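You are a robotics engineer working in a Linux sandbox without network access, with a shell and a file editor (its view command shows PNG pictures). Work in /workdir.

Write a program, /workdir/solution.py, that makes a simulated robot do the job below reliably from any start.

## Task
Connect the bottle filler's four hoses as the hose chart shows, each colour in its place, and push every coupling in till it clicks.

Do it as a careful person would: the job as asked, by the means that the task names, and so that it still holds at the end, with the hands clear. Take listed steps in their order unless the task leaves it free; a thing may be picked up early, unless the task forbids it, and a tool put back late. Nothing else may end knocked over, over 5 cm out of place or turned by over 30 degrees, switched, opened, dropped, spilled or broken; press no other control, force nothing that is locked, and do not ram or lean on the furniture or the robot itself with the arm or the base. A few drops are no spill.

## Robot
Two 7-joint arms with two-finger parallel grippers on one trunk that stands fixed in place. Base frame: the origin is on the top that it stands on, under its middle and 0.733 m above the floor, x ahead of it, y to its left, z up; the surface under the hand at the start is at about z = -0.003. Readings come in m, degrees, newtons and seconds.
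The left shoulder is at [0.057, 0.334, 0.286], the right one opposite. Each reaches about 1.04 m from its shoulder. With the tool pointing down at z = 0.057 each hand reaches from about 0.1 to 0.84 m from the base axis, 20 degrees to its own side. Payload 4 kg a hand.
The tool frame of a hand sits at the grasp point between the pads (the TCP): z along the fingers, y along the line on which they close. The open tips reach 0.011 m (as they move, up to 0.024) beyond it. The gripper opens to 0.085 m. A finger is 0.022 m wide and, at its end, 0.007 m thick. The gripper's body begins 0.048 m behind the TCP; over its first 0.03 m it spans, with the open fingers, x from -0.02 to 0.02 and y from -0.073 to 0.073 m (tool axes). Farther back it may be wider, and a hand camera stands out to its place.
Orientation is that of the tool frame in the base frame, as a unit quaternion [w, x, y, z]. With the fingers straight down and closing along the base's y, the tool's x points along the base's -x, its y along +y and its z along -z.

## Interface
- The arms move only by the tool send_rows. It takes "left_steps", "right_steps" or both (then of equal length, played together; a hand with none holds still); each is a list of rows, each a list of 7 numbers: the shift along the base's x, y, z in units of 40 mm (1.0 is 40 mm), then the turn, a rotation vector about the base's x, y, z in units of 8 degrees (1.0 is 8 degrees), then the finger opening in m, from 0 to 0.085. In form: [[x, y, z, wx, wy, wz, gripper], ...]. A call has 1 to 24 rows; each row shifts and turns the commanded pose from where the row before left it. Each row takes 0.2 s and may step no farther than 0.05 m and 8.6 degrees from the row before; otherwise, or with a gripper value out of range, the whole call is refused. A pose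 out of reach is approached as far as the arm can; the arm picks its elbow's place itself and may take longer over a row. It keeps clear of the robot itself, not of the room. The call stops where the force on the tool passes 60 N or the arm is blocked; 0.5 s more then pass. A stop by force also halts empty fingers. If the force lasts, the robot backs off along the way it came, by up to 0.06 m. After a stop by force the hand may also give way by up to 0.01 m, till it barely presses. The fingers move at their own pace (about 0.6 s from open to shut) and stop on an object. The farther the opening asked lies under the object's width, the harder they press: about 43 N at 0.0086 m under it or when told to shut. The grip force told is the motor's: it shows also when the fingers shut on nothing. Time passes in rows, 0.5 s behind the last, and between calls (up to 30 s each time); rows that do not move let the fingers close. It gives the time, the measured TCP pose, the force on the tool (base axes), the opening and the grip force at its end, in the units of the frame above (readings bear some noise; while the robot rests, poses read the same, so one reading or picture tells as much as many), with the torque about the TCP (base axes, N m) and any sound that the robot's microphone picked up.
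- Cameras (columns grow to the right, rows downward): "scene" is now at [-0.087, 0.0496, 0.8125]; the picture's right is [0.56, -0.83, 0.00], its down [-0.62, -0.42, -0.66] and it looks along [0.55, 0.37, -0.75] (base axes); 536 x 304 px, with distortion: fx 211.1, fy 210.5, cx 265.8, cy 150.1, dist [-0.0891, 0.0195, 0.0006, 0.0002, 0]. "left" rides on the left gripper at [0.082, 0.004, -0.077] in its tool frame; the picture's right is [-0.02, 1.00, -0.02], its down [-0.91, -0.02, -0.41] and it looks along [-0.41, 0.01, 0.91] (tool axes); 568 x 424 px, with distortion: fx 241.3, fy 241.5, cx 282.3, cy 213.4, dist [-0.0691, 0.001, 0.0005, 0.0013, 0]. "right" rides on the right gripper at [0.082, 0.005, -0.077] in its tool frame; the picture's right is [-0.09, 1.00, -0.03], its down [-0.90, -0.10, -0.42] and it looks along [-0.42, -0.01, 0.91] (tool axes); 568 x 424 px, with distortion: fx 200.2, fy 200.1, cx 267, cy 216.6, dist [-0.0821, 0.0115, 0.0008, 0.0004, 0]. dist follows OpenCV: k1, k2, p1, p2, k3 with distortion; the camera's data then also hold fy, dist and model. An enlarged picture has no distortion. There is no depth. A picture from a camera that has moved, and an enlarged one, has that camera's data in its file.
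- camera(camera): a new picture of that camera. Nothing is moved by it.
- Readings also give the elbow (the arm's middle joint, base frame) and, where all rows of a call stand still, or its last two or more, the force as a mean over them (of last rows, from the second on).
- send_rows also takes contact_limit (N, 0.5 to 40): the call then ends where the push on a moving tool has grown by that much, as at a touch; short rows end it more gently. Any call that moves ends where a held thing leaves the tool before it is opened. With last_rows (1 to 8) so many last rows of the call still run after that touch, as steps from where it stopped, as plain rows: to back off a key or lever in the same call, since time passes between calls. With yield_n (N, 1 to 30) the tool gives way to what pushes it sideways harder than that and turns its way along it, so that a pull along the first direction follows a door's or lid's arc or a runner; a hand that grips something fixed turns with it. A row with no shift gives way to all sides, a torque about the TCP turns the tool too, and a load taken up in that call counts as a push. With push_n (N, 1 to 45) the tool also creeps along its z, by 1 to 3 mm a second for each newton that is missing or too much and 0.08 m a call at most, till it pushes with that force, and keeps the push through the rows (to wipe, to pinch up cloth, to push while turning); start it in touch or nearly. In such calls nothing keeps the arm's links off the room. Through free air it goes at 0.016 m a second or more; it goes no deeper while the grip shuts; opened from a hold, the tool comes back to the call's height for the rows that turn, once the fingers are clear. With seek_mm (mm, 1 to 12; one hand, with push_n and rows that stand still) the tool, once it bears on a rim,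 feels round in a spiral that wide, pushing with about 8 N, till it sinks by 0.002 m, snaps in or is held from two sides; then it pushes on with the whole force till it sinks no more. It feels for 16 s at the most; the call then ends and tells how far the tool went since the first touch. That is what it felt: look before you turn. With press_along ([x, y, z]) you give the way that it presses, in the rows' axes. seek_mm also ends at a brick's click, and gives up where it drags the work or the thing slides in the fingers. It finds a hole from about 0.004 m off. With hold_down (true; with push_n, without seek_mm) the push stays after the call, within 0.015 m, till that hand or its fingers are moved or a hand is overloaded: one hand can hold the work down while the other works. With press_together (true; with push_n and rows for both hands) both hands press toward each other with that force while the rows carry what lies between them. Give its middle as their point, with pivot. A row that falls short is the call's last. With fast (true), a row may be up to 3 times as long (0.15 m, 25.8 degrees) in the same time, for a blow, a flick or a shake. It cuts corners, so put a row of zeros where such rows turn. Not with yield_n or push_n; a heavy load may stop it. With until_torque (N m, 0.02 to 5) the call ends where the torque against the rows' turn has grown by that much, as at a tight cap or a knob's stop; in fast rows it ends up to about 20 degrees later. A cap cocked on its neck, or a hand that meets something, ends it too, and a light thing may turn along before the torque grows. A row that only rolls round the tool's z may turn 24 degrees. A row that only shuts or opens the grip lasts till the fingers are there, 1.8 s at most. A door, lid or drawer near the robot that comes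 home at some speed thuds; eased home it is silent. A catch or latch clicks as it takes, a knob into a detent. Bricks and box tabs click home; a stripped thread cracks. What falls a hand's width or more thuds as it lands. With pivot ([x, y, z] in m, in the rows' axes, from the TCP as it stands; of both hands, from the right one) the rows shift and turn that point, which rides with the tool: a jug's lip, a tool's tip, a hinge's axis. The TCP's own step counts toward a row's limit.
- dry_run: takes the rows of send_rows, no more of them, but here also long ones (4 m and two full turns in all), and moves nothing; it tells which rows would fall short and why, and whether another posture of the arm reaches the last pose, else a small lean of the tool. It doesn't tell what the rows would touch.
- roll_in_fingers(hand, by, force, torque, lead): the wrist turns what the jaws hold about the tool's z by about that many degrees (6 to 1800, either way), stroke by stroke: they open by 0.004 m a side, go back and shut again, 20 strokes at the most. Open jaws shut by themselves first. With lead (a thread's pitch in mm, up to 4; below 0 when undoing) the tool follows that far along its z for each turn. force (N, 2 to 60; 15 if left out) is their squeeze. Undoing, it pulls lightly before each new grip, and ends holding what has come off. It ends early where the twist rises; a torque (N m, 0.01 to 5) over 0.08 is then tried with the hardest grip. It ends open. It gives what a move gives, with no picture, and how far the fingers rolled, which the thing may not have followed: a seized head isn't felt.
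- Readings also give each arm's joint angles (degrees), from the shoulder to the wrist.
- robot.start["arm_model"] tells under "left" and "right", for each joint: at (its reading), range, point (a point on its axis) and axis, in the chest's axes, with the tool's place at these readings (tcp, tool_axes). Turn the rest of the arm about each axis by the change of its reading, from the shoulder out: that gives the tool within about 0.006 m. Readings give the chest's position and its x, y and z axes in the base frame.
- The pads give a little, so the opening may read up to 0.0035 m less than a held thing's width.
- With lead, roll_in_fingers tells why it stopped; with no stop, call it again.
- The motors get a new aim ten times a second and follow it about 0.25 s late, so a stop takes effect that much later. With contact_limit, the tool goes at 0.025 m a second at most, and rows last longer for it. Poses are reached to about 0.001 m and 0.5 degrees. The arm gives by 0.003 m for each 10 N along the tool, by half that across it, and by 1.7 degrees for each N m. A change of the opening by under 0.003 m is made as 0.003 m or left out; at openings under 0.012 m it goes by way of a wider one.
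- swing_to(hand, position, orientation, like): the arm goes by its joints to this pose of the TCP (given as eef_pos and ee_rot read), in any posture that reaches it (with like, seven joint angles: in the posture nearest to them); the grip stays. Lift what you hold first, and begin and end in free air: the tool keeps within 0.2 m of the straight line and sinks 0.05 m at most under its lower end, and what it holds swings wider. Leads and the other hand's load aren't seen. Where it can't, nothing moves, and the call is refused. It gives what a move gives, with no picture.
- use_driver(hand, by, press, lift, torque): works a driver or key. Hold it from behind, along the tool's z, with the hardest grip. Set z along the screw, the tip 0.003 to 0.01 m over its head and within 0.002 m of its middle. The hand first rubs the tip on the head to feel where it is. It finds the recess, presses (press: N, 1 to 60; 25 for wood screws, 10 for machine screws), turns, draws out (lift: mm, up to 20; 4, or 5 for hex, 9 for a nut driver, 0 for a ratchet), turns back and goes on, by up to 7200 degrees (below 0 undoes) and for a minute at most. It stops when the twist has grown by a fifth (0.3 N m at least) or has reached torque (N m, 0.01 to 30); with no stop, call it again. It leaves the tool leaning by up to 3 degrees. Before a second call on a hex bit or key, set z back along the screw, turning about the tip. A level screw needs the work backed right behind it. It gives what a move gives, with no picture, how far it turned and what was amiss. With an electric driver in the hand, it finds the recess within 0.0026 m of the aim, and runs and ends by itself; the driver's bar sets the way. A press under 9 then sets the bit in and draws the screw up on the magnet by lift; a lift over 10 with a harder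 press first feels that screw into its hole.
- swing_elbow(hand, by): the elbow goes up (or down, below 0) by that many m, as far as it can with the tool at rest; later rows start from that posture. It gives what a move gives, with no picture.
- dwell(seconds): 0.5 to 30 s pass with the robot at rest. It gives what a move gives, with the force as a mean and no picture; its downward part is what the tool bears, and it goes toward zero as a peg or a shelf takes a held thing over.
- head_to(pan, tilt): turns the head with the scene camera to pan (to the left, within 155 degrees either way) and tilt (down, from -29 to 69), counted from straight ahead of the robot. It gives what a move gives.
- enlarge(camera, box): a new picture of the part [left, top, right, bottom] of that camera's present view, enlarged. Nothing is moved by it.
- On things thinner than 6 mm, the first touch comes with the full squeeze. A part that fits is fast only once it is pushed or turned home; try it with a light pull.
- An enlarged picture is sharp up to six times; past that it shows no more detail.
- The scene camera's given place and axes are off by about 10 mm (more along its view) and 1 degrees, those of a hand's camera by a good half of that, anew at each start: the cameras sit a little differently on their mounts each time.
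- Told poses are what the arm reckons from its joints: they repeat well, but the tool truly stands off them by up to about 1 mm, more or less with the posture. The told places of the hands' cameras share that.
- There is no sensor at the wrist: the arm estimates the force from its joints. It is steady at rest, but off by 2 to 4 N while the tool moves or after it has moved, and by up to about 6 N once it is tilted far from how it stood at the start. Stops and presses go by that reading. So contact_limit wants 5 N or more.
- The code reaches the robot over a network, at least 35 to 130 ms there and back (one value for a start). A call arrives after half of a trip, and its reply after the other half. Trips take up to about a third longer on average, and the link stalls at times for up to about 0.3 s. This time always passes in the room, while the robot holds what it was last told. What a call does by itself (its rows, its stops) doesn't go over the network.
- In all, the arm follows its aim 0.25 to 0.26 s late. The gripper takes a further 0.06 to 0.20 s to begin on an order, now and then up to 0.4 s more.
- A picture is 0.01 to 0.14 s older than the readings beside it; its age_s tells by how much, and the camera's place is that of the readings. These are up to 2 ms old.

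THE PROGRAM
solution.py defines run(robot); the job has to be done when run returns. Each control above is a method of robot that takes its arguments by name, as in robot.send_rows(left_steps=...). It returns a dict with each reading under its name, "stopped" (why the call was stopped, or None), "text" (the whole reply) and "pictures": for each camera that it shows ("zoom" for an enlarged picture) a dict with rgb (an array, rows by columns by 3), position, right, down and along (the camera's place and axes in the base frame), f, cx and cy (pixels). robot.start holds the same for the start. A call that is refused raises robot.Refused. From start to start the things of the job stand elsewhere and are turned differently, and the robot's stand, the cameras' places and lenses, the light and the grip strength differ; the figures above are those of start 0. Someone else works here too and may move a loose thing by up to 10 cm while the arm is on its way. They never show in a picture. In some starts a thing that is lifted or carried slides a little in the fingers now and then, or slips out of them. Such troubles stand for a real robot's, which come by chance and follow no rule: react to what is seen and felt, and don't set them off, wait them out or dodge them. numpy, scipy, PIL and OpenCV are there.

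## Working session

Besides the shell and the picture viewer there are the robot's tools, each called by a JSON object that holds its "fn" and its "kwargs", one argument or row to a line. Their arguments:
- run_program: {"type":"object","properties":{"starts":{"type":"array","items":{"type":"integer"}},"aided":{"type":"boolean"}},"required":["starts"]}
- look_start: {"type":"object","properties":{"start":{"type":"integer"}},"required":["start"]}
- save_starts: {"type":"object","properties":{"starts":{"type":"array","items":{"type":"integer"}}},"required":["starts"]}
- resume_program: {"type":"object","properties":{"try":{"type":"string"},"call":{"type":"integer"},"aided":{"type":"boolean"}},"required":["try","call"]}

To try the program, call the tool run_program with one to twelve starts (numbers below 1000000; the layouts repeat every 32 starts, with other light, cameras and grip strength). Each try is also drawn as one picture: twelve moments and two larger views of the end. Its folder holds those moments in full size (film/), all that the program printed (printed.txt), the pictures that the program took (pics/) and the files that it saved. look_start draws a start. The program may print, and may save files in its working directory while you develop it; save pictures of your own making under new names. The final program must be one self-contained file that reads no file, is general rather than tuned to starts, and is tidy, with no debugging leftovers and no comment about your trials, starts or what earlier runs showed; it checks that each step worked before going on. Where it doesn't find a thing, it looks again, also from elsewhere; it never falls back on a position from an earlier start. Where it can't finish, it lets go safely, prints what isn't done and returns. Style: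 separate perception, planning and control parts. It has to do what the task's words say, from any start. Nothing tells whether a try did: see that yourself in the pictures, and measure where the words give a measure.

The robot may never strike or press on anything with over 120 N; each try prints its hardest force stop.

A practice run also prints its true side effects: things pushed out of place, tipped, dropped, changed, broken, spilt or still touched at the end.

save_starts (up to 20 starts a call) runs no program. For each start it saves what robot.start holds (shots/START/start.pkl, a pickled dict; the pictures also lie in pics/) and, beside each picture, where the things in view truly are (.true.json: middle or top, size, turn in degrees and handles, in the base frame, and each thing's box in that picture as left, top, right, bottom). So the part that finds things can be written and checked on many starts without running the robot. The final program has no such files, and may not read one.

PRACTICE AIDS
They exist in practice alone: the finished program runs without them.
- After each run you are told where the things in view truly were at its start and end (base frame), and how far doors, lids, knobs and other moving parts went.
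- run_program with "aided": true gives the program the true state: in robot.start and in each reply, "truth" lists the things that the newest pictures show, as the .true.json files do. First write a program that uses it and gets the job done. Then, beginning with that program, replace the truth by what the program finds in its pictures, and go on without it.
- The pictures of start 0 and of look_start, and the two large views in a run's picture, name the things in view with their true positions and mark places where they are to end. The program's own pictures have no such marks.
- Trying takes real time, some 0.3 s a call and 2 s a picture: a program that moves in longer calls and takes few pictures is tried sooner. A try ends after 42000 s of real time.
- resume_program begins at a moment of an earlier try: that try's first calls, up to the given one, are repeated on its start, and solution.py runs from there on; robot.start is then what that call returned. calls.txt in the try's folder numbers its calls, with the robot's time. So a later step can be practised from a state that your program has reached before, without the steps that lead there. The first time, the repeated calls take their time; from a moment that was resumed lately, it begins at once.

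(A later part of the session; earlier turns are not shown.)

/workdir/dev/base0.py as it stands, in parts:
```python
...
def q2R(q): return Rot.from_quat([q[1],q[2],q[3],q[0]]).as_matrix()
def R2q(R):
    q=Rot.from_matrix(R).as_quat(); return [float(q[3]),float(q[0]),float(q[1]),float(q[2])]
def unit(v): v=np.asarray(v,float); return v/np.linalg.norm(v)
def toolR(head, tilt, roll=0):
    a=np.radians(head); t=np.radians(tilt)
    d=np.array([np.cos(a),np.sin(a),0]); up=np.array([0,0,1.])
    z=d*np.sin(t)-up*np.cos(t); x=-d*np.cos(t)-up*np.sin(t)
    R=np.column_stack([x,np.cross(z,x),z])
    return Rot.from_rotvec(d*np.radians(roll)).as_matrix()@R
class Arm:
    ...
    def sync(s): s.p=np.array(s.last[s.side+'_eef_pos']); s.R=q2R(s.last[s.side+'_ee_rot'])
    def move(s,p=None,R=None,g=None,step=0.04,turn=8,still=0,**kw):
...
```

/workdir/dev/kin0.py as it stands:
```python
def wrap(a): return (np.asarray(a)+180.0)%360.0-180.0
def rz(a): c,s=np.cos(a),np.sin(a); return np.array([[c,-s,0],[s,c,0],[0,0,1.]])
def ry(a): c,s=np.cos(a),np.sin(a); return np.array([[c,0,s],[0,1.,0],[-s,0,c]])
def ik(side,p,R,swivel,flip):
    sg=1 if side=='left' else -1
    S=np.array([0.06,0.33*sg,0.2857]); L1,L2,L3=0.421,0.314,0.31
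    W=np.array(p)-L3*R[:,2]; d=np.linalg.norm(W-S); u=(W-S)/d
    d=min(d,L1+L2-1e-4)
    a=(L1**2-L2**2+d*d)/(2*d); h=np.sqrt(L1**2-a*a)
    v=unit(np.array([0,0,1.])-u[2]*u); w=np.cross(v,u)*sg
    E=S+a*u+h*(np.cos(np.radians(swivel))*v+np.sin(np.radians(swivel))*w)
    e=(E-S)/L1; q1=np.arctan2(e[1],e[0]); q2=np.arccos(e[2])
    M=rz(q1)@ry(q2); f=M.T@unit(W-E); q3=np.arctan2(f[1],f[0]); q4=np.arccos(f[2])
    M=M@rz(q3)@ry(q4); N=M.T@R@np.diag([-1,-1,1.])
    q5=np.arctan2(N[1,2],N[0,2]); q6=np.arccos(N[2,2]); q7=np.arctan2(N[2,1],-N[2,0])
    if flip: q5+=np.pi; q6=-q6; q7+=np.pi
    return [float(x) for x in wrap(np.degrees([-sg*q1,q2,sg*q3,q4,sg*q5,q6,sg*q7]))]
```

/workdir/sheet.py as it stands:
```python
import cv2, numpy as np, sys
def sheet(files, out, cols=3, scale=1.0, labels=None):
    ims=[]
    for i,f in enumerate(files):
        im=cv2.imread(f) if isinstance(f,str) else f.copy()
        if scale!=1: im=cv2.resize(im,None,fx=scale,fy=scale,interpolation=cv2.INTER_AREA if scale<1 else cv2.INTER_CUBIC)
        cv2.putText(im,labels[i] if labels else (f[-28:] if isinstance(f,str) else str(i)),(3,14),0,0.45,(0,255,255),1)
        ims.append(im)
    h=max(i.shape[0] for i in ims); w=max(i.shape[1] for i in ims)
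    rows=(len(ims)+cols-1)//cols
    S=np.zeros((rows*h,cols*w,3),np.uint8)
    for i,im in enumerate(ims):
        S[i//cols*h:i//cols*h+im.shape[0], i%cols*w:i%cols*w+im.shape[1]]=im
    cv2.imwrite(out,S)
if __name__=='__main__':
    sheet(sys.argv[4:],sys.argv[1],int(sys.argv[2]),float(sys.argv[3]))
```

```bash
cd /workdir; head -30 runs/008_start0/printed.txt
```

```text
 [0.3393, -0.0338, 0.0242] [-1.9, 0.9, -0.3] -0.14 -0.0 0.0351   [([0.329, -0.034, 0.006], 90)]
 [0.3393, -0.0339, 0.0251] [-1.12, 1.0, -0.32] -0.16 -0.0 0.0168   [([0.329, -0.034, 0.006], 90)]
 [0.3752, 0.147, 0.0719] [-0.88, -0.26, 1.34] 0.11 20.3 0.0168   [([0.375, 0.157, 0.053], 90)]
(5, 0) [0.3803, 0.1521, 0.0721] [-0.6, -2.72, 1.93] -0.06 19.7 0.0168   [([0.38, 0.162, 0.053], 90)]
(4, 0) [0.3791, 0.1521, 0.0711] [-1.3, -3.86, 1.96] -0.01 19.6 0.0168   [([0.379, 0.162, 0.052], 90)]
(3, 0) [0.378, 0.1522, 0.0713] [-3.6, -3.6, 1.41] -0.16 19.4 0.0168   [([0.378, 0.162, 0.052], 89)]
(2, 0) [0.3757, 0.1534, 0.0708] [-2.46, -1.6, 2.01] -0.13 19.6 0.0168   [([0.376, 0.164, 0.052], 90)]
(-2, 0) [0.3742, 0.1537, 0.0705] [0.95, -3.35, 0.61] 0.31 20.3 0.0168   [([0.374, 0.164, 0.052], 90)]
(-3, 0) [0.373, 0.1528, 0.0716] [1.39, -3.21, 1.49] 0.14 19.8 0.0168   [([0.373, 0.163, 0.052], 90)]
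(-4, 0) [0.372, 0.1519, 0.0708] [-0.32, -2.74, 1.89] -0.04 19.9 0.0168   [([0.372, 0.162, 0.052], 90)]
(-5, 0) [0.3705, 0.152, 0.0711] [-0.43, -3.47, 0.45] 0.19 19.5 0.0168   [([0.371, 0.162, 0.052], 89)]
(0, 2) [0.3753, 0.1529, 0.0723] [-1.66, -1.31, 0.38] -0.24 19.7 0.0168   [([0.375, 0.163, 0.053], 90)]
(0, -2) [0.3754, 0.1526, 0.0695] [0.94, -3.61, 0.83] 0.08 19.5 0.0168   [([0.375, 0.163, 0.05], 90)]
(0, 3) [0.3758, 0.1523, 0.0741] [0.3, -2.79, 1.05] -0.09 19.4 0.0168   [([0.376, 0.162, 0.055], 89)]
(0, -3) [0.3748, 0.1523, 0.0682] [-0.81, -3.79, 1.81] 0.05 19.6 0.0168   [([0.375, 0.162, 0.049], 90)]
(0, 4) [0.3755, 0.152, 0.0743] [0.96, -3.53, 2.44] -0.14 20.0 0.0168   [([0.375, 0.162, 0.055], 90)]
(0, -4) [0.3768, 0.152, 0.0669] [-1.34, -2.28, 0.78] -0.13 19.6 0.0168   [([0.377, 0.162, 0.048], 90)]
(0, 5) [0.3756, 0.152, 0.0756] [0.06, -3.3, 1.35] -0.11 19.6 0.0168   [([0.376, 0.162, 0.056], 90)]
(0, -5) [0.3763, 0.152, 0.0657] [1.3, -1.73, -0.34] -0.01 19.7 0.0168   [([0.376, 0.162, 0.046], 90)]
0.1515 [0.3756, 0.1516, 0.0709] [2.9, -0.03, 0.36] 0.07 20.0 0.0168   [([0.376, 0.162, 0.051], 90)]
0.153 [0.3755, 0.1532, 0.0705] [1.26, -1.67, 1.09] 0.15 19.9 0.0168   [([0.375, 0.163, 0.051], 90)]
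0.1545 [0.3751, 0.1537, 0.0707] [0.37, -3.76, 1.74] 0.18 19.8 0.0168   [([0.375, 0.164, 0.051], 90)]
0.156 [0.3748, 0.154, 0.0705] [-0.47, -6.54, 3.17] 0.11 19.7 0.0168   [([0.375, 0.164, 0.051], 90)]
0.1575 [0.3749, 0.1541, 0.0706] [-0.94, -9.04, 4.36] 0.08 19.6 0.0168   [([0.375, 0.164, 0.051], 90)]
0.159 [0.3748, 0.1542, 0.0706] [-0.62, -10.29, 4.65] 0.07 19.5 0.0168   [([0.375, 0.164, 0.052], 90)]
0.1605 [0.3748, 0.1542, 0.0707] [-1.36, -13.02, 5.65] 0.05 19.4 0.0168   [([0.375, 0.164, 0.052], 90)]
0.162 [0.3748, 0.1543, 0.0708] [-2.25, -15.83, 6.68] 0.04 19.2 0.0168   [([0.375, 0.164, 0.052], 89)]
0.1635 [0.3748, 0.1544, 0.0709] [-2.79, -19.6, 8.15] 0.02 19.0 0.0168   [([0.375, 0.164, 0.052], 89)]
0.165 [0.3748, 0.1544, 0.071] [-3.8, -21.95, 9.32] -0.01 18.9 0.0168   [([0.375, 0.164, 0.052], 89)]
0.1665 [0.3748, 0.1542, 0.0711] [-4.62, -24.31, 10.07] -0.04 18.7 0.0168   [([0.375, 0.164, 0.052], 89)]
```

```bash
cd /workdir; cat dev/base0.py dev/kin0.py > solution.py; cat >> solution.py <<'E'
LOG=[]
def show(r,tag=''):
    print(tag,r['right_eef_pos'],r.get('right_mean force',r['right_force']),r['right_moment'],round(float(np.degrees(np.arcsin(q2R(r['right_ee_rot'])[1,2]))),1),r['right_width'],r.get('heard',''),'ST' if r['stopped'] else '')
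def jac(robot,q,side='right'):
    m=robot.start['arm_model'][side]; R=np.eye(3); t=np.array([0,0,0.2857]); P=[];A=[]
    for i in range(7):
        p=np.array(m['point'][i]); a=np.array(m['axis'][i]); P.append(R@p+t); A.append(R@a)
        Ri=Rot.from_rotvec(a*np.radians(q[i]-m['at'][i])).as_matrix()
        t=t+R@(p-Ri@p); R=R@Ri
    e=R@m['tcp']+t
    return np.array([np.r_[np.cross(a,e-p),a] for a,p in zip(A,P)]).T
SX=[0.271,0.3750,0.4375,0.5110,0.5650,0.6185,0.6950,0.7655]
def run(robot):
    A=Arm(robot,'right'); L=Arm(robot,'left')
    L.move([0.32,0.34,0.52]); robot.head_to(pan=0,tilt=55)
    def home():
        p=[0.48,-0.05,0.28]; R=toolR(90,15)
        A.last=robot.swing_to(hand='right',position=p,orientation=R2q(R),like=ik('right',p,R,50,True)); A.sync()
        A.move(g=0.085)
        return robot.camera(camera='right')['truth']
    done=[]
    for col,far,k,roll0,roll in [('red',0,0,0,0),('red',1,1,0,0),('green',1,6,0,-20),('green',0,5,0,-10),('yellow',0,4,25,-5),('yellow',1,7,0,-30),('blue',0,2,0,0),('blue',1,3,0,0)]:
        T=home()
        C=[np.array(t['centre']) for t in T if t['name']==col+' hose coupling']
        E=np.array([t['corners'] for t in T if t['name']==col+' hose'][0])
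        C=sorted([c for c in C if not(c[1]>0.17 and c[2]>0.045)],key=lambda c:c[0]); c=C[-1] if far else C[0]
        e=E[np.argmin(np.linalg.norm(E-c,axis=1))]; d=unit(c-e); h=np.degrees(np.arctan2(d[1],d[0])); h=(h+90)%360-90
        print('==',col,k,c,d.round(2),h)
        R=toolR(h,20,roll0); up=Rot.from_rotvec(d*np.radians(roll0)).apply([0,0,1]); off=0.019 if roll0==0 else 0.022
        p=c-0.009*d+off*up
        A.move(p+[0,0,0.12],R,g=0.03); A.move(p+[0,0,0.015],R); show(A.move(p,R,contact_limit=6)); show(A.move(g=0,still=2))
        A.move(p+[0,0,0.08],R)
        R=toolR(90,20,roll); up=Rot.from_rotvec([0,np.radians(roll),0]).apply([0,0,1])
        p=np.array([SX[k],0.1865-0.025-0.009,0.052])+off*up
        A.move(p+[0,-0.03,0.03],R); show(A.move(p+[0,-0.005,0],R,still=3)); F0=np.array(A.last['right_mean force'])
        T=robot.camera(camera='right')['truth']; C=[np.array(t['centre']) for t in T if t['name']==col+' hose coupling']; print(C, A.last['right_joint angles'])
        c=min(C,key=lambda c:np.linalg.norm(c-p)); p=A.p+[SX[k]-c[0],0.1615-c[1],0.052-c[2]]
        show(A.move(p+[0,0.005,0],R,step=0.003,still=2)); cmd=p+[0,0.005,0]
        r=A.last; J=jac(robot,r['right_joint angles'])[:3]; Cm=J@np.diag(1/np.array([1000,1000,1000,1000,300,300,300.]))@J.T
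        for i in range(14):
            F=np.array(r['right_mean force'])-F0
            st=Cm@np.array([0.6*F[0],3,0.6*F[2]]); cmd=cmd+st
            r=robot.send_rows(right_steps=[[*map(float,st/0.04),0,0,0,0.0]]+[[0,0,0,0,0,0,0.0]]*2); show(r,cmd.round(4))
            LOG.append((k,cmd,R,F0,{a:b for a,b in r.items() if a!='pictures'}))
            if r.get('heard'): break
        st=np.array(r['right_eef_pos'])-cmd
        r=robot.send_rows(right_steps=[[*map(float,st/0.08),0,0,0,0.0]]*2+[[0,0,0,0,0,0,0.0]]*2); show(r,'relax')
        r=robot.send_rows(right_steps=[[0,-0.1,0,0,0,0,0.0]]+[[0,0,0,0,0,0,0.0]]*2); show(r,'pull')
        r=robot.send_rows(right_steps=[[0,0.1,0,0,0,0,0.0]]+[[0,0,0,0,0,0,0.0]]*2); A.last=r; A.sync()
        A.move(g=0.032,still=1); A.move(A.p-0.08*R[:,2])
    home()
    pickle.dump(LOG,open('log.pkl','wb'))
E
```

```text
(no output)
```

{"fn": "run_program", "kwargs": {
  "starts": [0],
  "aided": true
}}

```text
start 0: the program ran to its end; ended at 352 s after 257 calls; force stops 1, the hardest at 76 N; side effects: none; picture: runs/009_start0/film.png
truly, at the start (base frame, m): red hose middle [0.508, -0.047, 0.002]; red hose coupling middle [0.329, -0.034, 0.006], turned 90.0 degrees; red hose coupling middle [0.688, -0.066, 0.006], turned -96.0 degrees; blue hose middle [0.538, 0.018, 0.002]; blue hose coupling middle [0.357, 0.035, 0.006], turned 82.0 degrees; blue hose coupling middle [0.718, 0.025, 0.006], turned -86.0 degrees; yellow hose middle [0.698, 0.161, 0.003]; yellow hose coupling middle [0.517, 0.151, 0.005], turned -89.0 degrees; green hose middle [0.412, 0.109, 0.002]; green hose coupling middle [0.232, 0.089, 0.006], turned -84.0 degrees; green hose coupling middle [0.593, 0.119, 0.006], turned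 92.0 degrees; hose chart middle [0.514, 0.464, 0.261], turned 0.0 degrees
truly, at the end (base frame, m): red hose middle [0.328, 0.074, 0.043]; red hose coupling middle [0.271, 0.171, 0.052], turned 4.0 degrees; red hose coupling middle [0.374, 0.172, 0.052], turned 2.0 degrees; blue hose middle [0.478, 0.075, 0.043]; blue hose coupling middle [0.437, 0.173, 0.052], turned 179.0 degrees; blue hose coupling middle [0.511, 0.173, 0.052], turned 172.0 degrees; yellow hose middle [0.699, 0.163, 0.002]; yellow hose coupling middle [0.517, 0.156, 0.006], turned -90.0 degrees; yellow hose coupling middle [0.878, 0.184, 0.006], turned -81.0 degrees; green hose middle [0.589, 0.131, 0.002]; green hose coupling middle [0.41, 0.155, 0.006], turned -101.0 degrees; green hose coupling middle [0.77, 0.123, 0.006], turned -90.0 degrees; hose chart middle [0.514, 0.464, 0.261], turned 0.0 degrees
1744 0.0745] [0.4367, 0.1638, 0.0712] [1.25, -17.62, -0.12] [-0.13, -0.33, -0.06] 18.6 0.0151  
[0.4322 0.1756 0.0747] [0.4367, 0.1641, 0.0713] [0.85, -18.98, -0.1] [-0.14, -0.33, -0.04] 18.5 0.0151  
relax [0.4371, 0.1638, 0.0706] [1.68, 0.38, -1.26] [-0.11, -0.2, 0.01] 19.8 0.0151  
pull [0.4371, 0.1637, 0.0704] [3.05, 6.3, -2.73] [-0.16, -0.24, -0.04] 20.1 0.0151  
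== blue 3 [ 0.667 -0.053  0.006] [ 0.95 -0.32  0.  ] -18.434948822921996
 [0.6595, -0.0505, 0.0247] [1.4, -0.4, 1.2] [0.03, 0.27, 0.09] -6.7 0.0296  
 [0.6594, -0.0506, 0.0247] [0.31, -0.35, 0.32] [0.08, 0.06, 0.07] -6.4 0.0168  
 [0.5104, 0.1473, 0.0707] [1.73, 1.22, -1.01] [-0.05, 0.21, 0.08] 20.1 0.0165  
[array([0.437, 0.173, 0.052]), array([0.51 , 0.155, 0.052])] [13.1, 67.4, -61.9, 73.2, -127.4, -52.9, 17.4]
 [0.5121, 0.1583, 0.0705] [-1.91, -1.19, -0.06] [0.12, -0.26, -0.06] 20.0 0.0165  
[0.5091 0.1613 0.0715] [0.5112, 0.1592, 0.0713] [0.71, -3.1, -1.87] [0.11, -0.23, -0.1] 19.6 0.0165  
[0.5079 0.1631 0.072 ] [0.5111, 0.1595, 0.0713] [2.15, -4.53, -1.91] [0.07, -0.18, -0.11] 19.5 0.0165  
[0.5074 0.1648 0.0726] [0.5113, 0.1603, 0.0713] [1.24, -6.96, -2.3] [0.0, -0.16, -0.11] 19.2 0.0165  
[0.5064 0.1665 0.073 ] [0.5112, 0.1607, 0.0714] [1.46, -8.35, -2.05] [-0.07, -0.26, -0.15] 19.2 0.0165  
[0.5056 0.1682 0.0734] [0.511, 0.161, 0.0715] [2.33, -10.0, -1.58] [-0.06, -0.25, -0.18] 19.0 0.0165  
[0.5052 0.1699 0.0741] [0.5109, 0.1621, 0.0715] [2.69, -11.61, -2.23] [-0.15, -0.2, -0.18] 18.9 0.0165  
[0.5049 0.1715 0.0747] [0.5109, 0.1621, 0.0716] [3.46, -12.91, -1.91] [-0.17, -0.21, -0.2] 18.8 0.0165  
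[0.5049 0.1729 0.0754] [0.5109, 0.1623, 0.0718] [3.27, -16.02, -2.3] [-0.23, -0.15, -0.16] 18.5 0.0165  
[0.5049 0.1744 0.0759] [0.5111, 0.1653, 0.0719] [4.55, -11.89, -3.36] [-0.29, -0.23, -0.18] 18.7 0.0165  
[0.5054 0.1755 0.0763] [0.5112, 0.1654, 0.072] [2.4, -13.6, -3.26] [-0.34, -0.21, -0.14] 18.5 0.0165  
[0.5049 0.1769 0.0765] [0.5111, 0.1654, 0.072] [2.96, -14.98, -2.92] [-0.35, -0.24, -0.15] 18.5 0.0165  
[0.5046 0.1783 0.0768] [0.5112, 0.1655, 0.0721] [1.7, -18.39, -1.98] [-0.37, -0.21, -0.11] 18.3 0.0165  
[0.5039 0.18   0.0773] [0.5112, 0.1656, 0.0722] [1.51, -19.61, -2.8] [-0.4, -0.19, -0.1] 18.1 0.0165  
[0.503  0.1816 0.0776] [0.5111, 0.1657, 0.0722] [1.58, -22.69, -2.01] [-0.43, -0.19, -0.1] 18.1 0.0165  
relax [0.5115, 0.1652, 0.0714] [-0.6, -1.67, -3.04] [0.17, -0.35, -0.09] 19.7 0.0165  
pull [0.5115, 0.165, 0.071] [0.59, 3.63, -5.01] [0.26, -0.32, -0.12] 20.0 0.0165
```

```bash
cd /workdir; head -62 runs/009_start0/printed.txt
```

```text
== red 0 [ 0.329 -0.034  0.006] [-1.    0.04  0.  ] 177.7093899573615
 [0.3373, -0.035, 0.0252] [-2.9, 0.9, 2.6] [-0.03, -0.39, 0.11] 1.0 0.0304  
 [0.3381, -0.0346, 0.0255] [-2.52, 0.82, 1.85] [0.01, -0.31, 0.09] 0.6 0.0168  
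 [0.2715, 0.1479, 0.0711] [0.42, 1.85, 0.05] [-0.11, 0.07, 0.03] 19.7 0.0168  
[array([0.271, 0.156, 0.052]), array([ 0.492, -0.089,  0.005])] [32.5, 45.6, -43.2, 108.0, -127.4, -25.6, -17.4]
 [0.2711, 0.1572, 0.0712] [-0.81, -2.07, 0.07] [-0.04, 0.07, 0.06] 20.0 0.0168  
[0.2707 0.1602 0.072 ] [0.2712, 0.1578, 0.0712] [-1.25, -4.11, 0.33] [-0.05, 0.04, 0.07] 19.8 0.0168  
[0.2696 0.1621 0.073 ] [0.271, 0.1583, 0.0714] [-0.7, -5.09, 0.07] [-0.17, -0.07, -0.02] 19.6 0.0168  
[0.2688 0.1639 0.0739] [0.2707, 0.1602, 0.0714] [0.56, -4.83, -1.21] [-0.26, -0.12, -0.03] 19.5 0.0168  
[0.2685 0.1654 0.0745] [0.2709, 0.161, 0.0718] [0.76, -3.6, -1.79] [-0.28, -0.14, -0.06] 19.5 0.0168  
[0.2682 0.1668 0.0751] [0.2708, 0.1621, 0.0716] [0.5, -5.38, -2.78] [-0.29, -0.17, -0.09] 19.2 0.0168  
[0.2678 0.168  0.0755] [0.2707, 0.1623, 0.0717] [1.36, -6.57, -2.51] [-0.29, -0.23, -0.15] 19.2 0.0168  
[0.2677 0.1691 0.0759] [0.2707, 0.1626, 0.0718] [1.38, -8.01, -3.26] [-0.3, -0.22, -0.12] 19.0 0.0168  
[0.2677 0.1702 0.0762] [0.2705, 0.1627, 0.072] [1.37, -9.57, -3.02] [-0.35, -0.16, -0.1] 19.0 0.0168  
[0.2676 0.1713 0.0765] [0.2705, 0.1631, 0.072] [1.5, -11.0, -2.45] [-0.4, -0.08, -0.07] 18.7 0.0168  
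[0.2676 0.1724 0.077 ] [0.2705, 0.1631, 0.072] [1.56, -11.65, -2.22] [-0.42, -0.1, -0.07] 18.7 0.0168  
[0.2676 0.1737 0.0775] [0.2704, 0.1638, 0.0723] [1.61, -14.06, -2.93] [-0.48, -0.07, -0.08] 18.5 0.0168  
[0.2676 0.1748 0.0778] [0.2704, 0.1638, 0.0723] [1.55, -14.78, -2.64] [-0.48, -0.08, -0.07] 18.4 0.0168  
[0.2676 0.1759 0.0783] [0.2704, 0.1641, 0.0723] [1.67, -15.51, -3.98] [-0.51, -0.09, -0.06] 18.3 0.0168  
[0.2677 0.1768 0.0784] [0.2704, 0.1641, 0.0723] [1.47, -17.76, -3.12] [-0.53, -0.1, -0.06] 18.2 0.0168  
relax [0.2707, 0.1637, 0.0714] [1.29, -0.39, -2.21] [-0.11, 0.0, -0.07] 19.9 0.0168  
pull [0.2707, 0.1636, 0.0712] [1.02, 6.93, -6.47] [-0.07, -0.03, -0.08] 20.2 0.0168  
== red 1 [ 0.473 -0.094  0.005] [ 0.89 -0.45  0.  ] -26.56505117707802
 [0.4649, -0.0896, 0.0242] [-1.5, 1.1, 2.1] [-0.1, -0.17, 0.02] -8.6 0.0296  
 [0.4652, -0.089, 0.0246] [0.19, 1.21, 1.76] [-0.15, 0.14, -0.08] -9.0 0.0157  
 [0.3751, 0.1474, 0.0705] [-0.74, 0.15, 0.12] [0.14, -0.21, -0.05] 20.3 0.0157  
[array([0.271, 0.171, 0.052]), array([0.375, 0.157, 0.051])] [17.1, 58.2, -58.7, 96.1, -120.4, -40.3, -6.9]
 [0.3745, 0.1559, 0.0714] [0.77, -2.45, -1.17] [0.06, 0.12, 0.09] 19.5 0.0157  
[0.3752 0.1583 0.0722] [0.3746, 0.1563, 0.0714] [-0.04, -4.82, -1.08] [0.05, 0.04, 0.08] 19.3 0.0157  
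[0.3751 0.1597 0.0728] [0.3746, 0.1566, 0.0715] [-0.23, -6.36, -2.41] [0.06, 0.05, 0.08] 19.1 0.0157  
[0.3747 0.1609 0.0731] [0.3746, 0.1575, 0.0716] [-0.35, -7.67, -1.48] [0.0, 0.08, 0.11] 19.1 0.0157  
[0.3744 0.1623 0.0737] [0.3746, 0.158, 0.0717] [-0.73, -8.48, -2.15] [-0.06, 0.02, 0.1] 18.8 0.0157  
[0.3738 0.1637 0.074 ] [0.3743, 0.158, 0.0718] [0.1, -9.25, -2.4] [-0.16, 0.01, 0.07] 18.7 0.0157  
[0.3737 0.1649 0.0744] [0.3745, 0.161, 0.0716] [1.15, -6.9, -4.07] [-0.06, 0.06, 0.06] 18.9 0.0157  
[0.3738 0.1657 0.0744] [0.3745, 0.1611, 0.0716] [0.98, -8.09, -3.39] [-0.09, 0.07, 0.07] 18.8 0.0157  
[0.374  0.1666 0.0745] [0.3745, 0.1614, 0.0717] [0.56, -9.01, -2.65] [-0.18, 0.06, 0.06] 18.7 0.0157  
[0.374  0.1677 0.0748] [0.3745, 0.1615, 0.0718] [0.7, -9.1, -3.96] [-0.23, 0.06, 0.06] 18.6 0.0157  
[0.3739 0.1686 0.0748] [0.3745, 0.1619, 0.0719] [0.41, -11.09, -3.32] [-0.22, 0.05, 0.06] 18.6 0.0157  
[0.3738 0.1696 0.075 ] [0.3745, 0.1622, 0.072] [0.09, -13.01, -2.54] [-0.25, 0.09, 0.06] 18.4 0.0157  
[0.3736 0.1708 0.0753] [0.3744, 0.1622, 0.0721] [-0.57, -14.79, -2.06] [-0.32, 0.01, 0.05] 18.3 0.0157  
[0.3732 0.1721 0.0757] [0.3744, 0.1624, 0.0722] [-0.9, -16.59, -1.44] [-0.32, 0.03, 0.08] 18.2 0.0151  
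[0.3726 0.1736 0.0762] [0.3744, 0.1625, 0.0722] [-0.19, -17.76, -2.49] [-0.34, -0.04, 0.03] 18.1 0.0151  
relax [0.3744, 0.1624, 0.0713] [-0.21, -1.67, -1.97] [-0.15, -0.09, 0.03] 19.4 0.0151  
pull [0.3743, 0.1623, 0.0711] [0.98, 5.8, -3.68] [-0.01, -0.11, -0.02] 19.8 0.0151  
== green 6 [0.593 0.119 0.006] [1. 0. 0.] 0.0
 [0.5828, 0.1195, 0.0243] [0.8, 1.7, 2.5] [-0.09, 0.26, 0.05] 0.1 0.0296  
 [0.5828, 0.1195, 0.0244] [0.87, 1.76, 2.77] [-0.09, 0.3, 0.06] 0.1 0.0168  
 [0.6883, 0.1474, 0.0704] [0.02, 2.04, 1.6] [-0.24, 0.04, 0.0] 19.6 0.0168  
[array([0.439, 0.028, 0.006]), array([0.695, 0.158, 0.053])] [17.0, 70.9, -53.0, 55.5, -119.0, -46.7, 28.4]
 [0.6887, 0.154, 0.0698] [-0.02, -1.27, 0.91] [-0.03, 0.08, -0.04] 20.0 0.0168  
[0.687  0.1582 0.0698] [0.6887, 0.1541, 0.0699] [-0.5, -4.17, 1.54] [-0.05, 0.09, -0.03] 19.9 0.0168  
[0.6857 0.1607 0.0704] [0.6885, 0.1542, 0.07] [0.55, -7.08, 0.67] [-0.07, 0.05, -0.08] 19.4 0.0168  
[0.6847 0.1629 0.0709] [0.6884, 0.1542, 0.0701] [0.62, -9.45, 0.93] [-0.11, 0.06, -0.1] 19.3 0.0168  
[0.6837 0.1651 0.0714] [0.6883, 0.1543, 0.0703] [0.39, -10.57, 0.03] [-0.24, -0.04, -0.18] 19.0 0.0168  
[0.6825 0.1672 0.0715] [0.6882, 0.1544, 0.0703] [0.48, -12.44, 0.37] [-0.26, -0.04, -0.2] 18.9 0.0168  
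[0.6813 0.1693 0.0717] [0.688, 0.1545, 0.0704] [0.38, -14.68, 0.78] [-0.27, -0.03, -0.19] 18.7 0.0168  
[0.6802 0.1715 0.0722] [0.6879, 0.1546, 0.0705] [-0.73, -18.45, 1.6] [-0.3, -0.03, -0.18] 18.4 0.0168  
[0.6788 0.1741 0.0728] [0.6878, 0.1547, 0.0706] [-0.41, -20.36, 0.87] [-0.37, 0.0, -0.2] 18.2 0.0168  
[0.6774 0.1765 0.0731] [0.6878, 0.1547, 0.0708] [-1.3, -24.2, 1.39] [-0.41, 0.01, -0.18] 18.1 0.0168  
[0.6757 0.1792 0.0735] [0.6876, 0.1548, 0.0708] [0.54, -25.82, 1.37] [-0.43, -0.03, -0.26] 17.8 0.0168  
[0.6747 0.1814 0.0743] [0.6876, 0.1549, 0.0709] [2.45, -26.11, 0.34] [-0.45, -0.07, -0.32] 17.4 0.0168  
[0.6744 0.1831 0.0749] [0.6875, 0.155, 0.0711] [2.91, -26.38, 1.05] [-0.47, -0.09, -0.36] 17.0 0.0168  
```

```bash
cd /workdir; grep -n -E "==|STOP" runs/009_start0/printed.txt | cut -c1-220; ls runs/009_start0/pics/*right.png | wc -l; python3 sheet.py tmp/a.png 3 0.9 $(ls runs/009_start0/pics/*right.png | sed -n '4p;6p;8p;14p;16p;18p')
```

```text
1:== red 0 [ 0.329 -0.034  0.006] [-1.    0.04  0.  ] 177.7093899573615
23:== red 1 [ 0.473 -0.094  0.005] [ 0.89 -0.45  0.  ] -26.56505117707802
45:== green 6 [0.593 0.119 0.006] [1. 0. 0.] 0.0
67:== green 5 [0.434 0.021 0.005] [-1.  0.  0.] 180.0
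69:STOP stopped in row 1 (right hand): the force on the tool passed its limit at 76 N (the readings are from after the stop); the commanded pose is now the measured one
90:== yellow 4 [0.517 0.156 0.006] [-1.  0.  0.] 180.0
112:== yellow 7 [0.878 0.184 0.006] [0.99 0.16 0.  ] 9.090276920822319
134:== blue 2 [0.396 0.039 0.005] [-1.    0.08  0.  ] 175.42607874009911
156:== blue 3 [ 0.667 -0.053  0.006] [ 0.95 -0.32  0.  ] -18.434948822921996
18
```

View /workdir/tmp/a.png

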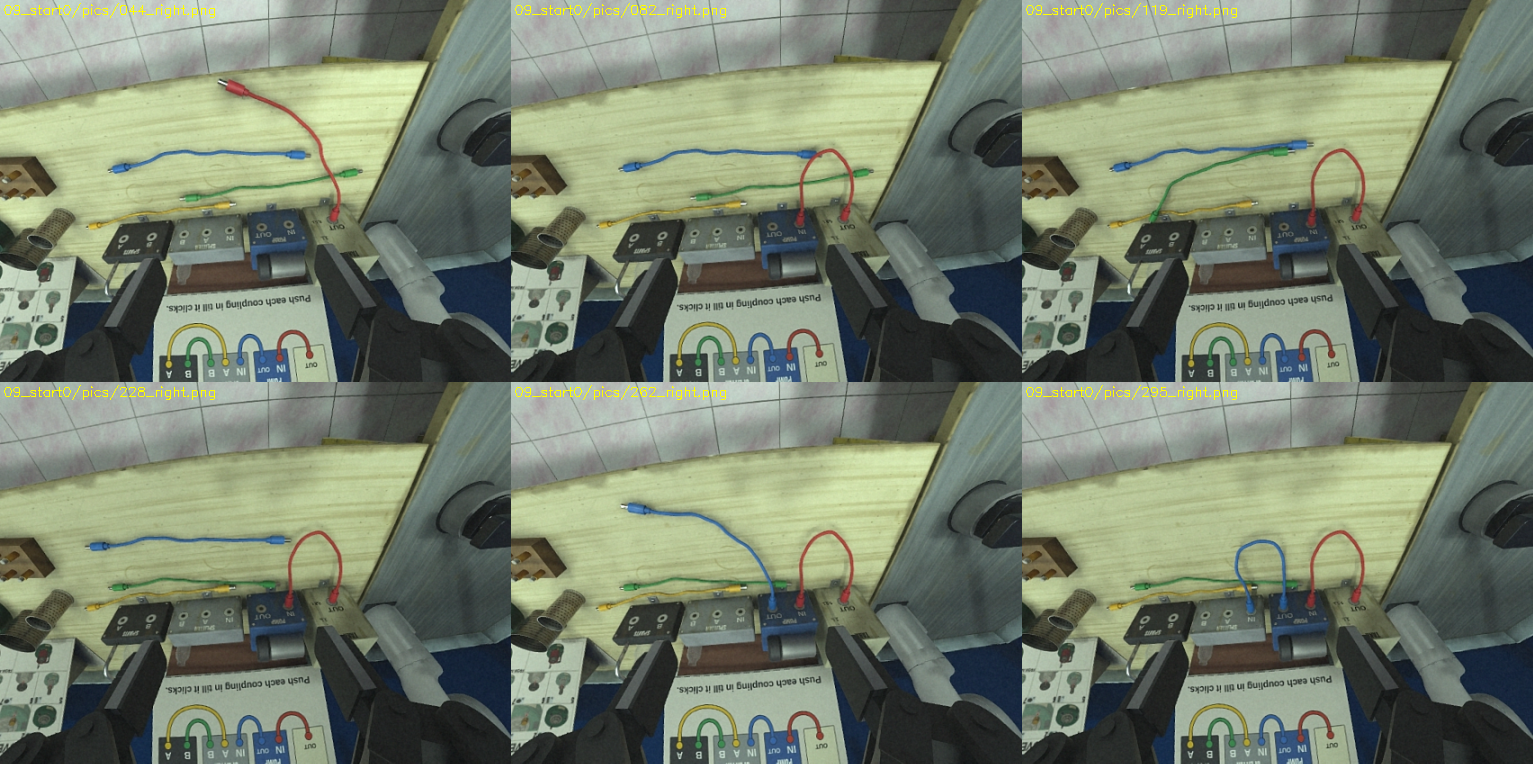

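```bash
cd /workdir; sed -n 67,71p runs/009_start0/printed.txt | cut -c1-160; cat > tmp/fitk.py <<'E'
import sys; sys.path.insert(0,'runs/009_start0')
from solution import *
from scipy.optimize import least_squares
np.set_printoptions(precision=3,suppress=True,linewidth=200)
class Rb: start=pickle.load(open('shots/0/start.pkl','rb'))
L=pickle.load(open('runs/009_start0/log.pkl','rb'))
rows=[];ys=[];prev=None
for i,(k,cmd,R,F0,r) in enumerate(L):
    J=jac(Rb,r['right_joint angles']); W=np.r_[r['right_mean force'],r['right_moment']]
    tau=J.T@W; d=np.r_[r['right_eef_pos']-cmd,0.3*Rot.from_matrix(q2R(r['right_ee_rot'])@R.T).as_rotvec()]
    if i%14==13: print(k,W,tau,d*1000,r['right_joint angles'])
    if i%14==0: t0,d0=tau,d
    elif W[1]>-22:
        Jw=J.copy(); Jw[3:]*=0.3; rows.append(Jw*(tau-t0)); ys.append(d-d0)
A=np.vstack(rows); y=np.concatenate(ys); B=np.c_[A[:,:4].sum(1),A[:,4:].sum(1)]
for M in (A,B):
    c=np.linalg.lstsq(M,y,rcond=None)[0]; print(1/c,np.std(M@c-y),np.std(y))
E
python3 tmp/fitk.py
```

```text
== green 5 [0.434 0.021 0.005] [-1.  0.  0.] 180.0
 [0.4431, 0.0205, 0.024] [-2.0, -0.6, 2.2] [0.17, -0.25, 0.09] 0.1 0.0307  
STOP stopped in row 1 (right hand): the force on the tool passed its limit at 76 N (the readings are from after the stop); the commanded pose is now the measure
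 [0.4449, 0.0257, 0.0322] [-0.92, -0.36, 6.94] [0.23, 0.07, 0.19] 2.1 0.0136  ST
 [0.6146, 0.1469, 0.07] [-0.52, 1.53, 0.16] [-0.02, -0.17, -0.01] 19.8 0.0  
0 [  1.47 -17.76  -3.12  -0.53  -0.1   -0.06] [-4.537  3.508  6.494  8.142 -0.604 -5.969 -0.024] [  2.731 -12.679  -6.097  -9.326  -0.467  -2.236] [34.3, 47.3, -44.2, 103.8, -128.9, -30.0, -16.8]
1 [ -0.19 -17.76  -2.49  -0.34  -0.04   0.03] [-5.46   2.597  6.875  5.702 -0.402 -5.772  0.04 ] [  1.798 -11.074  -3.987  -9.744   0.639  -1.179] [20.3, 59.2, -58.7, 91.6, -122.2, -44.6, -6.0]
6 [  4.42 -26.73   0.38  -0.52  -0.03  -0.37] [-19.275   0.984  11.904  -2.879   4.072  -6.946  -0.156] [ 12.638 -31.201  -5.669 -15.514   1.246 -10.661] [20.5, 71.4, -52.1, 51.0, -119.0, -51.4, 27.4]
5 [  1.76 -22.89  -2.45  -0.11   0.04   0.06] [-10.375   2.769   9.367   4.338   0.734  -7.122   0.064] [  2.598 -30.313 -11.062 -27.615   1.107  -8.01 ] [22.9, 58.2, -55.9, 77.4, -121.7, -54.0, 3.5]
4 [-1.34  0.3   2.32 -0.06 -0.22 -0.04] [ 0.821 -1.639 -0.878 -0.348 -0.213  0.142  0.042] [ 0.451  1.708  0.222 -0.538  0.28   0.152] [26.3, 62.9, -40.7, 49.1, -151.7, -58.7, 37.4]
7 [1.15 0.27 1.39 0.   0.07 0.08] [-0.339 -1.103 -0.143 -0.911  0.298  0.209  0.041] [ 1.689  0.734 -0.777  0.391  0.213 -0.102] [20.7, 58.4, -46.5, 74.7, -104.5, -39.0, 3.2]
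2 [  0.85 -18.98  -0.1   -0.14  -0.33  -0.04] [-7.614  0.898  7.269  3.581  0.939 -5.618  0.067] [  4.525 -11.507  -3.397  -7.934  -0.591  -3.984] [18.5, 61.6, -57.1, 82.7, -127.6, -47.1, 5.6]
3 [  1.58 -22.69  -2.01  -0.43  -0.19  -0.1 ] [-11.132   2.22    9.643   2.225   2.34   -6.764  -0.035] [  8.121 -15.898  -5.39  -10.163  -1.008  -4.054] [17.2, 67.9, -60.8, 68.3, -127.6, -56.3, 16.5]
[ 815.138 1829.442 1428.33   760.465  334.103  283.491   94.684] 0.0006562863200878583 0.0027777600053912836
[969.247 313.453] 0.0006984783009563634 0.0027777600053912836
```

```bash
cd /workdir; cat > tmp/cap.py <<'E'
import sys; sys.path.insert(0,'runs/009_start0')
from solution import *
np.set_printoptions(precision=0,suppress=True,linewidth=200)
class Rb: start=pickle.load(open('shots/0/start.pkl','rb'))
for tilt in [20,30]:
 for ys in [0.0,0.18]:
  for x in [0.28,0.5,0.78]:
    o=[]
    for roll in [-45,-30,-15,0,15,30]:
        best=(0,)
        for sw in range(-60,81,10):
            R=toolR(90,tilt,roll); p=np.array([x,ys-0.02,0.07])
            q=ik('right',p,R,sw,True)
            if q[3]<25 or abs(q[5])>112 or abs(q[4])>170 or q[4]>0: continue
            tau=jac(Rb,q).T@np.array([0,1,0,0,0,0]); cap=1/np.max(np.abs(tau)/[30,30,30,30,7,7,7])
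            if cap>best[0]: best=(round(cap),sw,round(q[4]),round(q[5]))
        o.append(best)
    print(tilt,ys,x,o)
E
python3 tmp/cap.py
```

```text
20 0.0 0.28 [(35, 0, -48, -60), (44, 0, -32, -38), (63, 10, -35, -17), (31, 70, -94, -56), (30, 30, -168, -24), (27, 50, -157, -43)]
20 0.0 0.5 [(41, -10, -5, -43), (65, 10, -25, -19), (26, 20, -133, -12), (34, 30, -158, -34), (36, 40, -162, -55), (34, 50, -162, -76)]
20 0.0 0.78 [(42, 10, -16, -9), (42, 20, -158, -21), (35, 60, -127, -58), (0,), (0,), (0,)]
20 0.18 0.28 [(53, -20, -72, -24), (57, 0, -80, -24), (39, 40, -90, -44), (30, 80, -92, -69), (26, 30, -168, -32), (25, 50, -160, -47)]
20 0.18 0.5 [(63, -10, -44, -23), (31, 10, -89, -18), (28, 10, -163, -21), (29, 30, -158, -43), (31, 40, -163, -63), (32, 50, -165, -85)]
20 0.18 0.78 [(25, 0, -134, -10), (42, 10, -168, -35), (0,), (0,), (0,), (0,)]
30 0.0 0.28 [(37, 10, -36, -91), (37, 0, -9, -61), (53, 20, -15, -33), (89, 30, -36, -10), (29, 40, -152, -14), (32, 50, -162, -32)]
30 0.0 0.5 [(39, 60, -27, -67), (63, 20, -4, -25), (26, 80, -82, -54), (38, 40, -154, -27), (39, 50, -158, -49), (37, 60, -158, -68)]
30 0.0 0.78 [(42, 30, -9, -8), (42, 30, -169, -18), (37, 60, -138, -51), (0,), (0,), (0,)]
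30 0.18 0.28 [(46, -10, -44, -42), (55, 0, -37, -30), (65, 20, -54, -22), (38, 40, -91, -22), (29, 80, -100, -50), (29, 50, -164, -32)]
30 0.18 0.5 [(48, 0, -20, -35), (69, 10, -28, -15), (28, 20, -146, -10), (37, 30, -168, -29), (33, 50, -158, -51), (33, 60, -160, -70)]
30 0.18 0.78 [(42, 10, -22, -1), (42, 30, -155, -27), (0,), (0,), (0,), (0,)]
```

```bash
cd /workdir; sed -n '/^def jac/,/^SX=/p' runs/009_start0/solution.py > dev/jac0.py; cat dev/base0.py dev/kin0.py dev/jac0.py > solution.py; cat >> solution.py <<'E'
def run(robot):
    def show(r,tag=''):
        F=r.get('right_mean force',r['right_force']); tau=jac(robot,r['right_joint angles']).T@np.r_[r['right_force'],r['right_moment']]
        print(tag,r['right_eef_pos'],np.round(F,1),r['right_moment'][0],tau[4:6].round(1),round(float(np.degrees(np.arcsin(q2R(r['right_ee_rot'])[1,2]))),1),r['right_width'],r.get('heard',''),(r['stopped'] or '')[:80])
    A=Arm(robot,'right'); L=Arm(robot,'left')
    L.move([0.32,0.34,0.52])
    def swing(p,R,sw):
        A.last=robot.swing_to(hand='right',position=list(map(float,p)),orientation=R2q(R),like=ik('right',p,R,sw,True)); A.sync(); print(A.last['right_joint angles'],A.last['right_grasp_force'])
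    for c,h,k,roll,sw,mode in [([0.329,-0.034,0.006],178,0,-20,20,0),([0.357,0.035,0.006],172,3,0,30,1)]:
        d=np.array([np.cos(np.radians(h)),np.sin(np.radians(h)),0]); p=c-0.009*d+[0,0,0.0185]; R=toolR(h,25)
        swing(p+[0,0,0.15],R,50); A.move(p+[0,0,0.015],R,g=0.026); A.move(p,R,contact_limit=6); A.move(g=0,still=2); A.move(p+[0,0,0.08],R)
        R=toolR(90,25,roll); up=Rot.from_rotvec([0,np.radians(roll),0]).apply([0,0,1])
        p=np.array([SX[k],0.1865-0.025-0.009,0.052])+0.019*up
        A.move(p+[0,-0.05,0.04],R); swing(p+[0,-0.05,0.04],R,sw); show(A.move(p+[0,-0.005,0],R,still=3)); F0=np.array(A.last['right_mean force'])
        T=robot.camera(camera='right')['truth']; C=[np.array(t['centre']) for t in T if 'coupling' in t['name']]; print(A.last['right_joint angles'])
        c=min(C,key=lambda c:np.linalg.norm(c-p)); p=A.p+[SX[k]-c[0],0.1615-c[1],0.052-c[2]]
        show(A.move(p+[0,0.005,0],R,step=0.003,still=2)); cmd=p+[0,0.005,0]
        r=A.last; J=jac(robot,r['right_joint angles']); Cm=J@np.diag(1/np.array([970,970,970,970,313,313,313.]))@J.T
        if mode==0:
          for i in range(16):
            F=np.array(r['right_mean force'])-F0
            f=np.array([0.5*F[0],4 if i<6 else 2.5,0.5*F[2]]); st=Cm@np.r_[f,np.cross(-0.019*up+[0,0.02,0],f)]; cmd=cmd+st[:3]
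            r=robot.send_rows(right_steps=[[*map(float,st[:3]/0.04),*map(float,np.degrees(st[3:])/8),0.0]]+[[0,0,0,0,0,0,0.0]]*2); show(r,cmd[1].round(4))
            if r.get('heard'): break
          st=np.array(r['right_eef_pos'])-cmd
          r=robot.send_rows(right_steps=[[*map(float,st/0.08),0,0,0,0.0]]*2+[[0,0,0,0,0,0,0.0]]*2); show(r,'relax')
        else:
          for n in [12,16,20,24,28,32,38,45]:
            r=robot.send_rows(right_steps=[[0,0,0,0,0,0,0.0]]*5,push_n=n,press_along=[0,1,0]); show(r,n)
            if r.get('heard'): break
        A.last=r; A.sync()
        A.move(g=0.032,still=1); r=A.move(A.p-0.08*R[:,2])
E
```

```text
(no output)
```

{"fn": "run_program", "kwargs": {
  "starts": [0,32,64],
  "aided": true
}}

```text
start 0: the program crashed; ended at 20 s after 8 calls; force stops 0; side effects: bf red hose a is still touched; picture: runs/010_start0/film.png
truly, at the start (base frame, m): red hose middle [0.508, -0.047, 0.002]; red hose coupling middle [0.329, -0.034, 0.006], turned 90.0 degrees; red hose coupling middle [0.688, -0.066, 0.006], turned -96.0 degrees; blue hose middle [0.538, 0.018, 0.002]; blue hose coupling middle [0.357, 0.035, 0.006], turned 82.0 degrees; blue hose coupling middle [0.718, 0.025, 0.006], turned -86.0 degrees; yellow hose middle [0.698, 0.161, 0.003]; yellow hose coupling middle [0.517, 0.151, 0.005], turned -89.0 degrees; green hose middle [0.412, 0.109, 0.002]; green hose coupling middle [0.232, 0.089, 0.006], turned -84.0 degrees; green hose coupling middle [0.593, 0.119, 0.006], turned 92.0 degrees; hose chart middle [0.514, 0.464, 0.261], turned 0.0 degrees
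truly, at the end (base frame, m): red hose middle [0.288, -0.052, 0.035]; red hose coupling middle [0.271, 0.113, 0.092], turned 0.0 degrees; red hose coupling middle [0.295, -0.176, -0.088], turned -100.0 degrees; blue hose middle [0.538, 0.018, 0.002]; blue hose coupling middle [0.357, 0.035, 0.006], turned 82.0 degrees; blue hose coupling middle [0.718, 0.025, 0.006], turned -86.0 degrees; yellow hose middle [0.698, 0.161, 0.003]; yellow hose coupling middle [0.517, 0.151, 0.005], turned -89.0 degrees; yellow hose coupling middle [0.878, 0.185, 0.005], turned 98.0 degrees; green hose middle [0.412, 0.109, 0.002]; green hose coupling middle [0.232, 0.089, 0.006], turned -84.0 degrees; green hose coupling middle [0.593, 0.119, 0.006], turned 92.0 degrees; hose chart middle [0.514, 0.464, 0.261], turned 0.0 degrees
[1.3, 53.7, -67.3, 87.5, -153.8, -80.4, 108.5] 0.0
Traceback (most recent call last):
  File "solution.py", line 67, in run
    A.move(p+[0,-0.05,0.04],R); swing(p+[0,-0.05,0.04],R,sw); show(A.move(p+[0,-0.005,0],R,still=3)); F0=np.array(A.last['right_mean force'])
                                ~~~~~^^^^^^^^^^^^^^^^^^^^^^^
  File "solution.py", line 61, in swing
    A.last=robot.swing_to(hand='right',position=list(map(float,p)),orientation=R2q(R),like=ik('right',p,R,sw,True)); A.sync(); print(A.last['right_joint angles'],A.last['right_grasp_force'])
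           ~~~~~~~~~~~~~~^^^^^^^^^^^^^^^^^^^^^^^^^^^^^^^^^^^^^^^^^^^^^^^^^^^^^^^^^^^^^^^^^^^^^^^^^^^^^^^^^^^^^^^^^^
Refused: it found no way there; nothing moved

start 32: the program crashed; ended at 20 s after 8 calls; force stops 0; side effects: bf red hose a is still touched; picture: runs/010_start32/film.png
truly, at the start (base frame, m): red hose middle [0.508, -0.047, 0.002]; red hose coupling middle [0.329, -0.034, 0.006], turned 90.0 degrees; red hose coupling middle [0.688, -0.066, 0.006], turned -96.0 degrees; blue hose middle [0.538, 0.018, 0.002]; blue hose coupling middle [0.357, 0.034, 0.006], turned 82.0 degrees; blue hose coupling middle [0.718, 0.025, 0.006], turned -86.0 degrees; yellow hose middle [0.698, 0.161, 0.003]; yellow hose coupling middle [0.517, 0.15, 0.005], turned -89.0 degrees; yellow hose coupling middle [0.878, 0.185, 0.005], turned 98.0 degrees; green hose middle [0.412, 0.108, 0.002]; green hose coupling middle [0.232, 0.089, 0.006], turned -84.0 degrees; green hose coupling middle [0.593, 0.118, 0.006], turned 92.0 degrees; hose chart middle [0.514, 0.464, 0.261], turned 0.0 degrees; small empty bottle middle [0.659, 0.33, 0.051], turned 172.0 degrees
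truly, at the end (base frame, m): red hose middle [0.284, -0.053, 0.034]; red hose coupling middle [0.271, 0.111, 0.091], turned 1.0 degrees; red hose coupling middle [0.312, -0.173, -0.088], turned -90.0 degrees; blue hose middle [0.538, 0.018, 0.002]; blue hose coupling middle [0.357, 0.034, 0.006], turned 82.0 degrees; blue hose coupling middle [0.718, 0.025, 0.006], turned -86.0 degrees; yellow hose middle [0.698, 0.161, 0.003]; yellow hose coupling middle [0.517, 0.15, 0.005], turned -89.0 degrees; yellow hose coupling middle [0.878, 0.185, 0.005], turned 98.0 degrees; green hose middle [0.412, 0.108, 0.002]; green hose coupling middle [0.232, 0.089, 0.006], turned -84.0 degrees; green hose coupling middle [0.593, 0.118, 0.006], turned 92.0 degrees; hose chart middle [0.514, 0.464, 0.261], turned 0.0 degrees
[1.1, 53.9, -67.5, 87.5, -153.8, -80.5, 108.5] 0.0
Traceback (most recent call last):
  File "solution.py", line 67, in run
    A.move(p+[0,-0.05,0.04],R); swing(p+[0,-0.05,0.04],R,sw); show(A.move(p+[0,-0.005,0],R,still=3)); F0=np.array(A.last['right_mean force'])
                                ~~~~~^^^^^^^^^^^^^^^^^^^^^^^
  File "solution.py", line 61, in swing
    A.last=robot.swing_to(hand='right',position=list(map(float,p)),orientation=R2q(R),like=ik('right',p,R,sw,True)); A.sync(); print(A.last['right_joint angles'],A.last['right_grasp_force'])
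           ~~~~~~~~~~~~~~^^^^^^^^^^^^^^^^^^^^^^^^^^^^^^^^^^^^^^^^^^^^^^^^^^^^^^^^^^^^^^^^^^^^^^^^^^^^^^^^^^^^^^^^^^
Refused: it found no way there; nothing moved

start 64: the program crashed; ended at 20 s after 8 calls; force stops 0; side effects: bf red hose a is still touched; picture: runs/010_start64/film.png
truly, at the start (base frame, m): red hose middle [0.508, -0.047, 0.002]; red hose coupling middle [0.329, -0.034, 0.006], turned 90.0 degrees; red hose coupling middle [0.688, -0.066, 0.006], turned -96.0 degrees; blue hose middle [0.538, 0.018, 0.002]; blue hose coupling middle [0.357, 0.035, 0.006], turned 82.0 degrees; yellow hose middle [0.698, 0.161, 0.003]; yellow hose coupling middle [0.517, 0.151, 0.005], turned -89.0 degrees; green hose middle [0.412, 0.109, 0.002]; green hose coupling middle [0.232, 0.089, 0.006], turned -84.0 degrees; green hose coupling middle [0.593, 0.119, 0.006], turned 92.0 degrees; hose chart middle [0.514, 0.464, 0.261], turned 0.0 degrees; small empty bottle middle [0.659, 0.33, 0.051], turned 172.0 degrees
truly, at the end (base frame, m): red hose middle [0.282, -0.055, 0.033]; red hose coupling middle [0.27, 0.109, 0.09], turned 0.0 degrees; red hose coupling middle [0.3, -0.173, -0.093], turned -95.0 degrees; blue hose middle [0.538, 0.018, 0.002]; blue hose coupling middle [0.357, 0.035, 0.006], turned 82.0 degrees; blue hose coupling middle [0.718, 0.025, 0.006], turned -86.0 degrees; yellow hose middle [0.698, 0.161, 0.003]; yellow hose coupling middle [0.517, 0.151, 0.005], turned -89.0 degrees; yellow hose coupling middle [0.878, 0.185, 0.005], turned 98.0 degrees; green hose middle [0.412, 0.109, 0.002]; green hose coupling middle [0.232, 0.089, 0.006], turned -84.0 degrees; green hose coupling middle [0.593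, 0.119, 0.006], turned 92.0 degrees; hose chart middle [0.514, 0.464, 0.261], turned 0.0 degrees
[1.0, 53.5, -67.5, 87.9, -153.7, -80.0, 108.5] 0.0
Traceback (most recent call last):
  File "solution.py", line 67, in run
    A.move(p+[0,-0.05,0.04],R); swing(p+[0,-0.05,0.04],R,sw); show(A.move(p+[0,-0.005,0],R,still=3)); F0=np.array(A.last['right_mean force'])
                                ~~~~~^^^^^^^^^^^^^^^^^^^^^^^
  File "solution.py", line 61, in swing
    A.last=robot.swing_to(hand='right',position=list(map(float,p)),orientation=R2q(R),like=ik('right',p,R,sw,True)); A.sync(); print(A.last['right_joint angles'],A.last['right_grasp_force'])
           ~~~~~~~~~~~~~~^^^^^^^^^^^^^^^^^^^^^^^^^^^^^^^^^^^^^^^^^^^^^^^^^^^^^^^^^^^^^^^^^^^^^^^^^^^^^^^^^^^^^^^^^^
Refused: it found no way there; nothing moved
```

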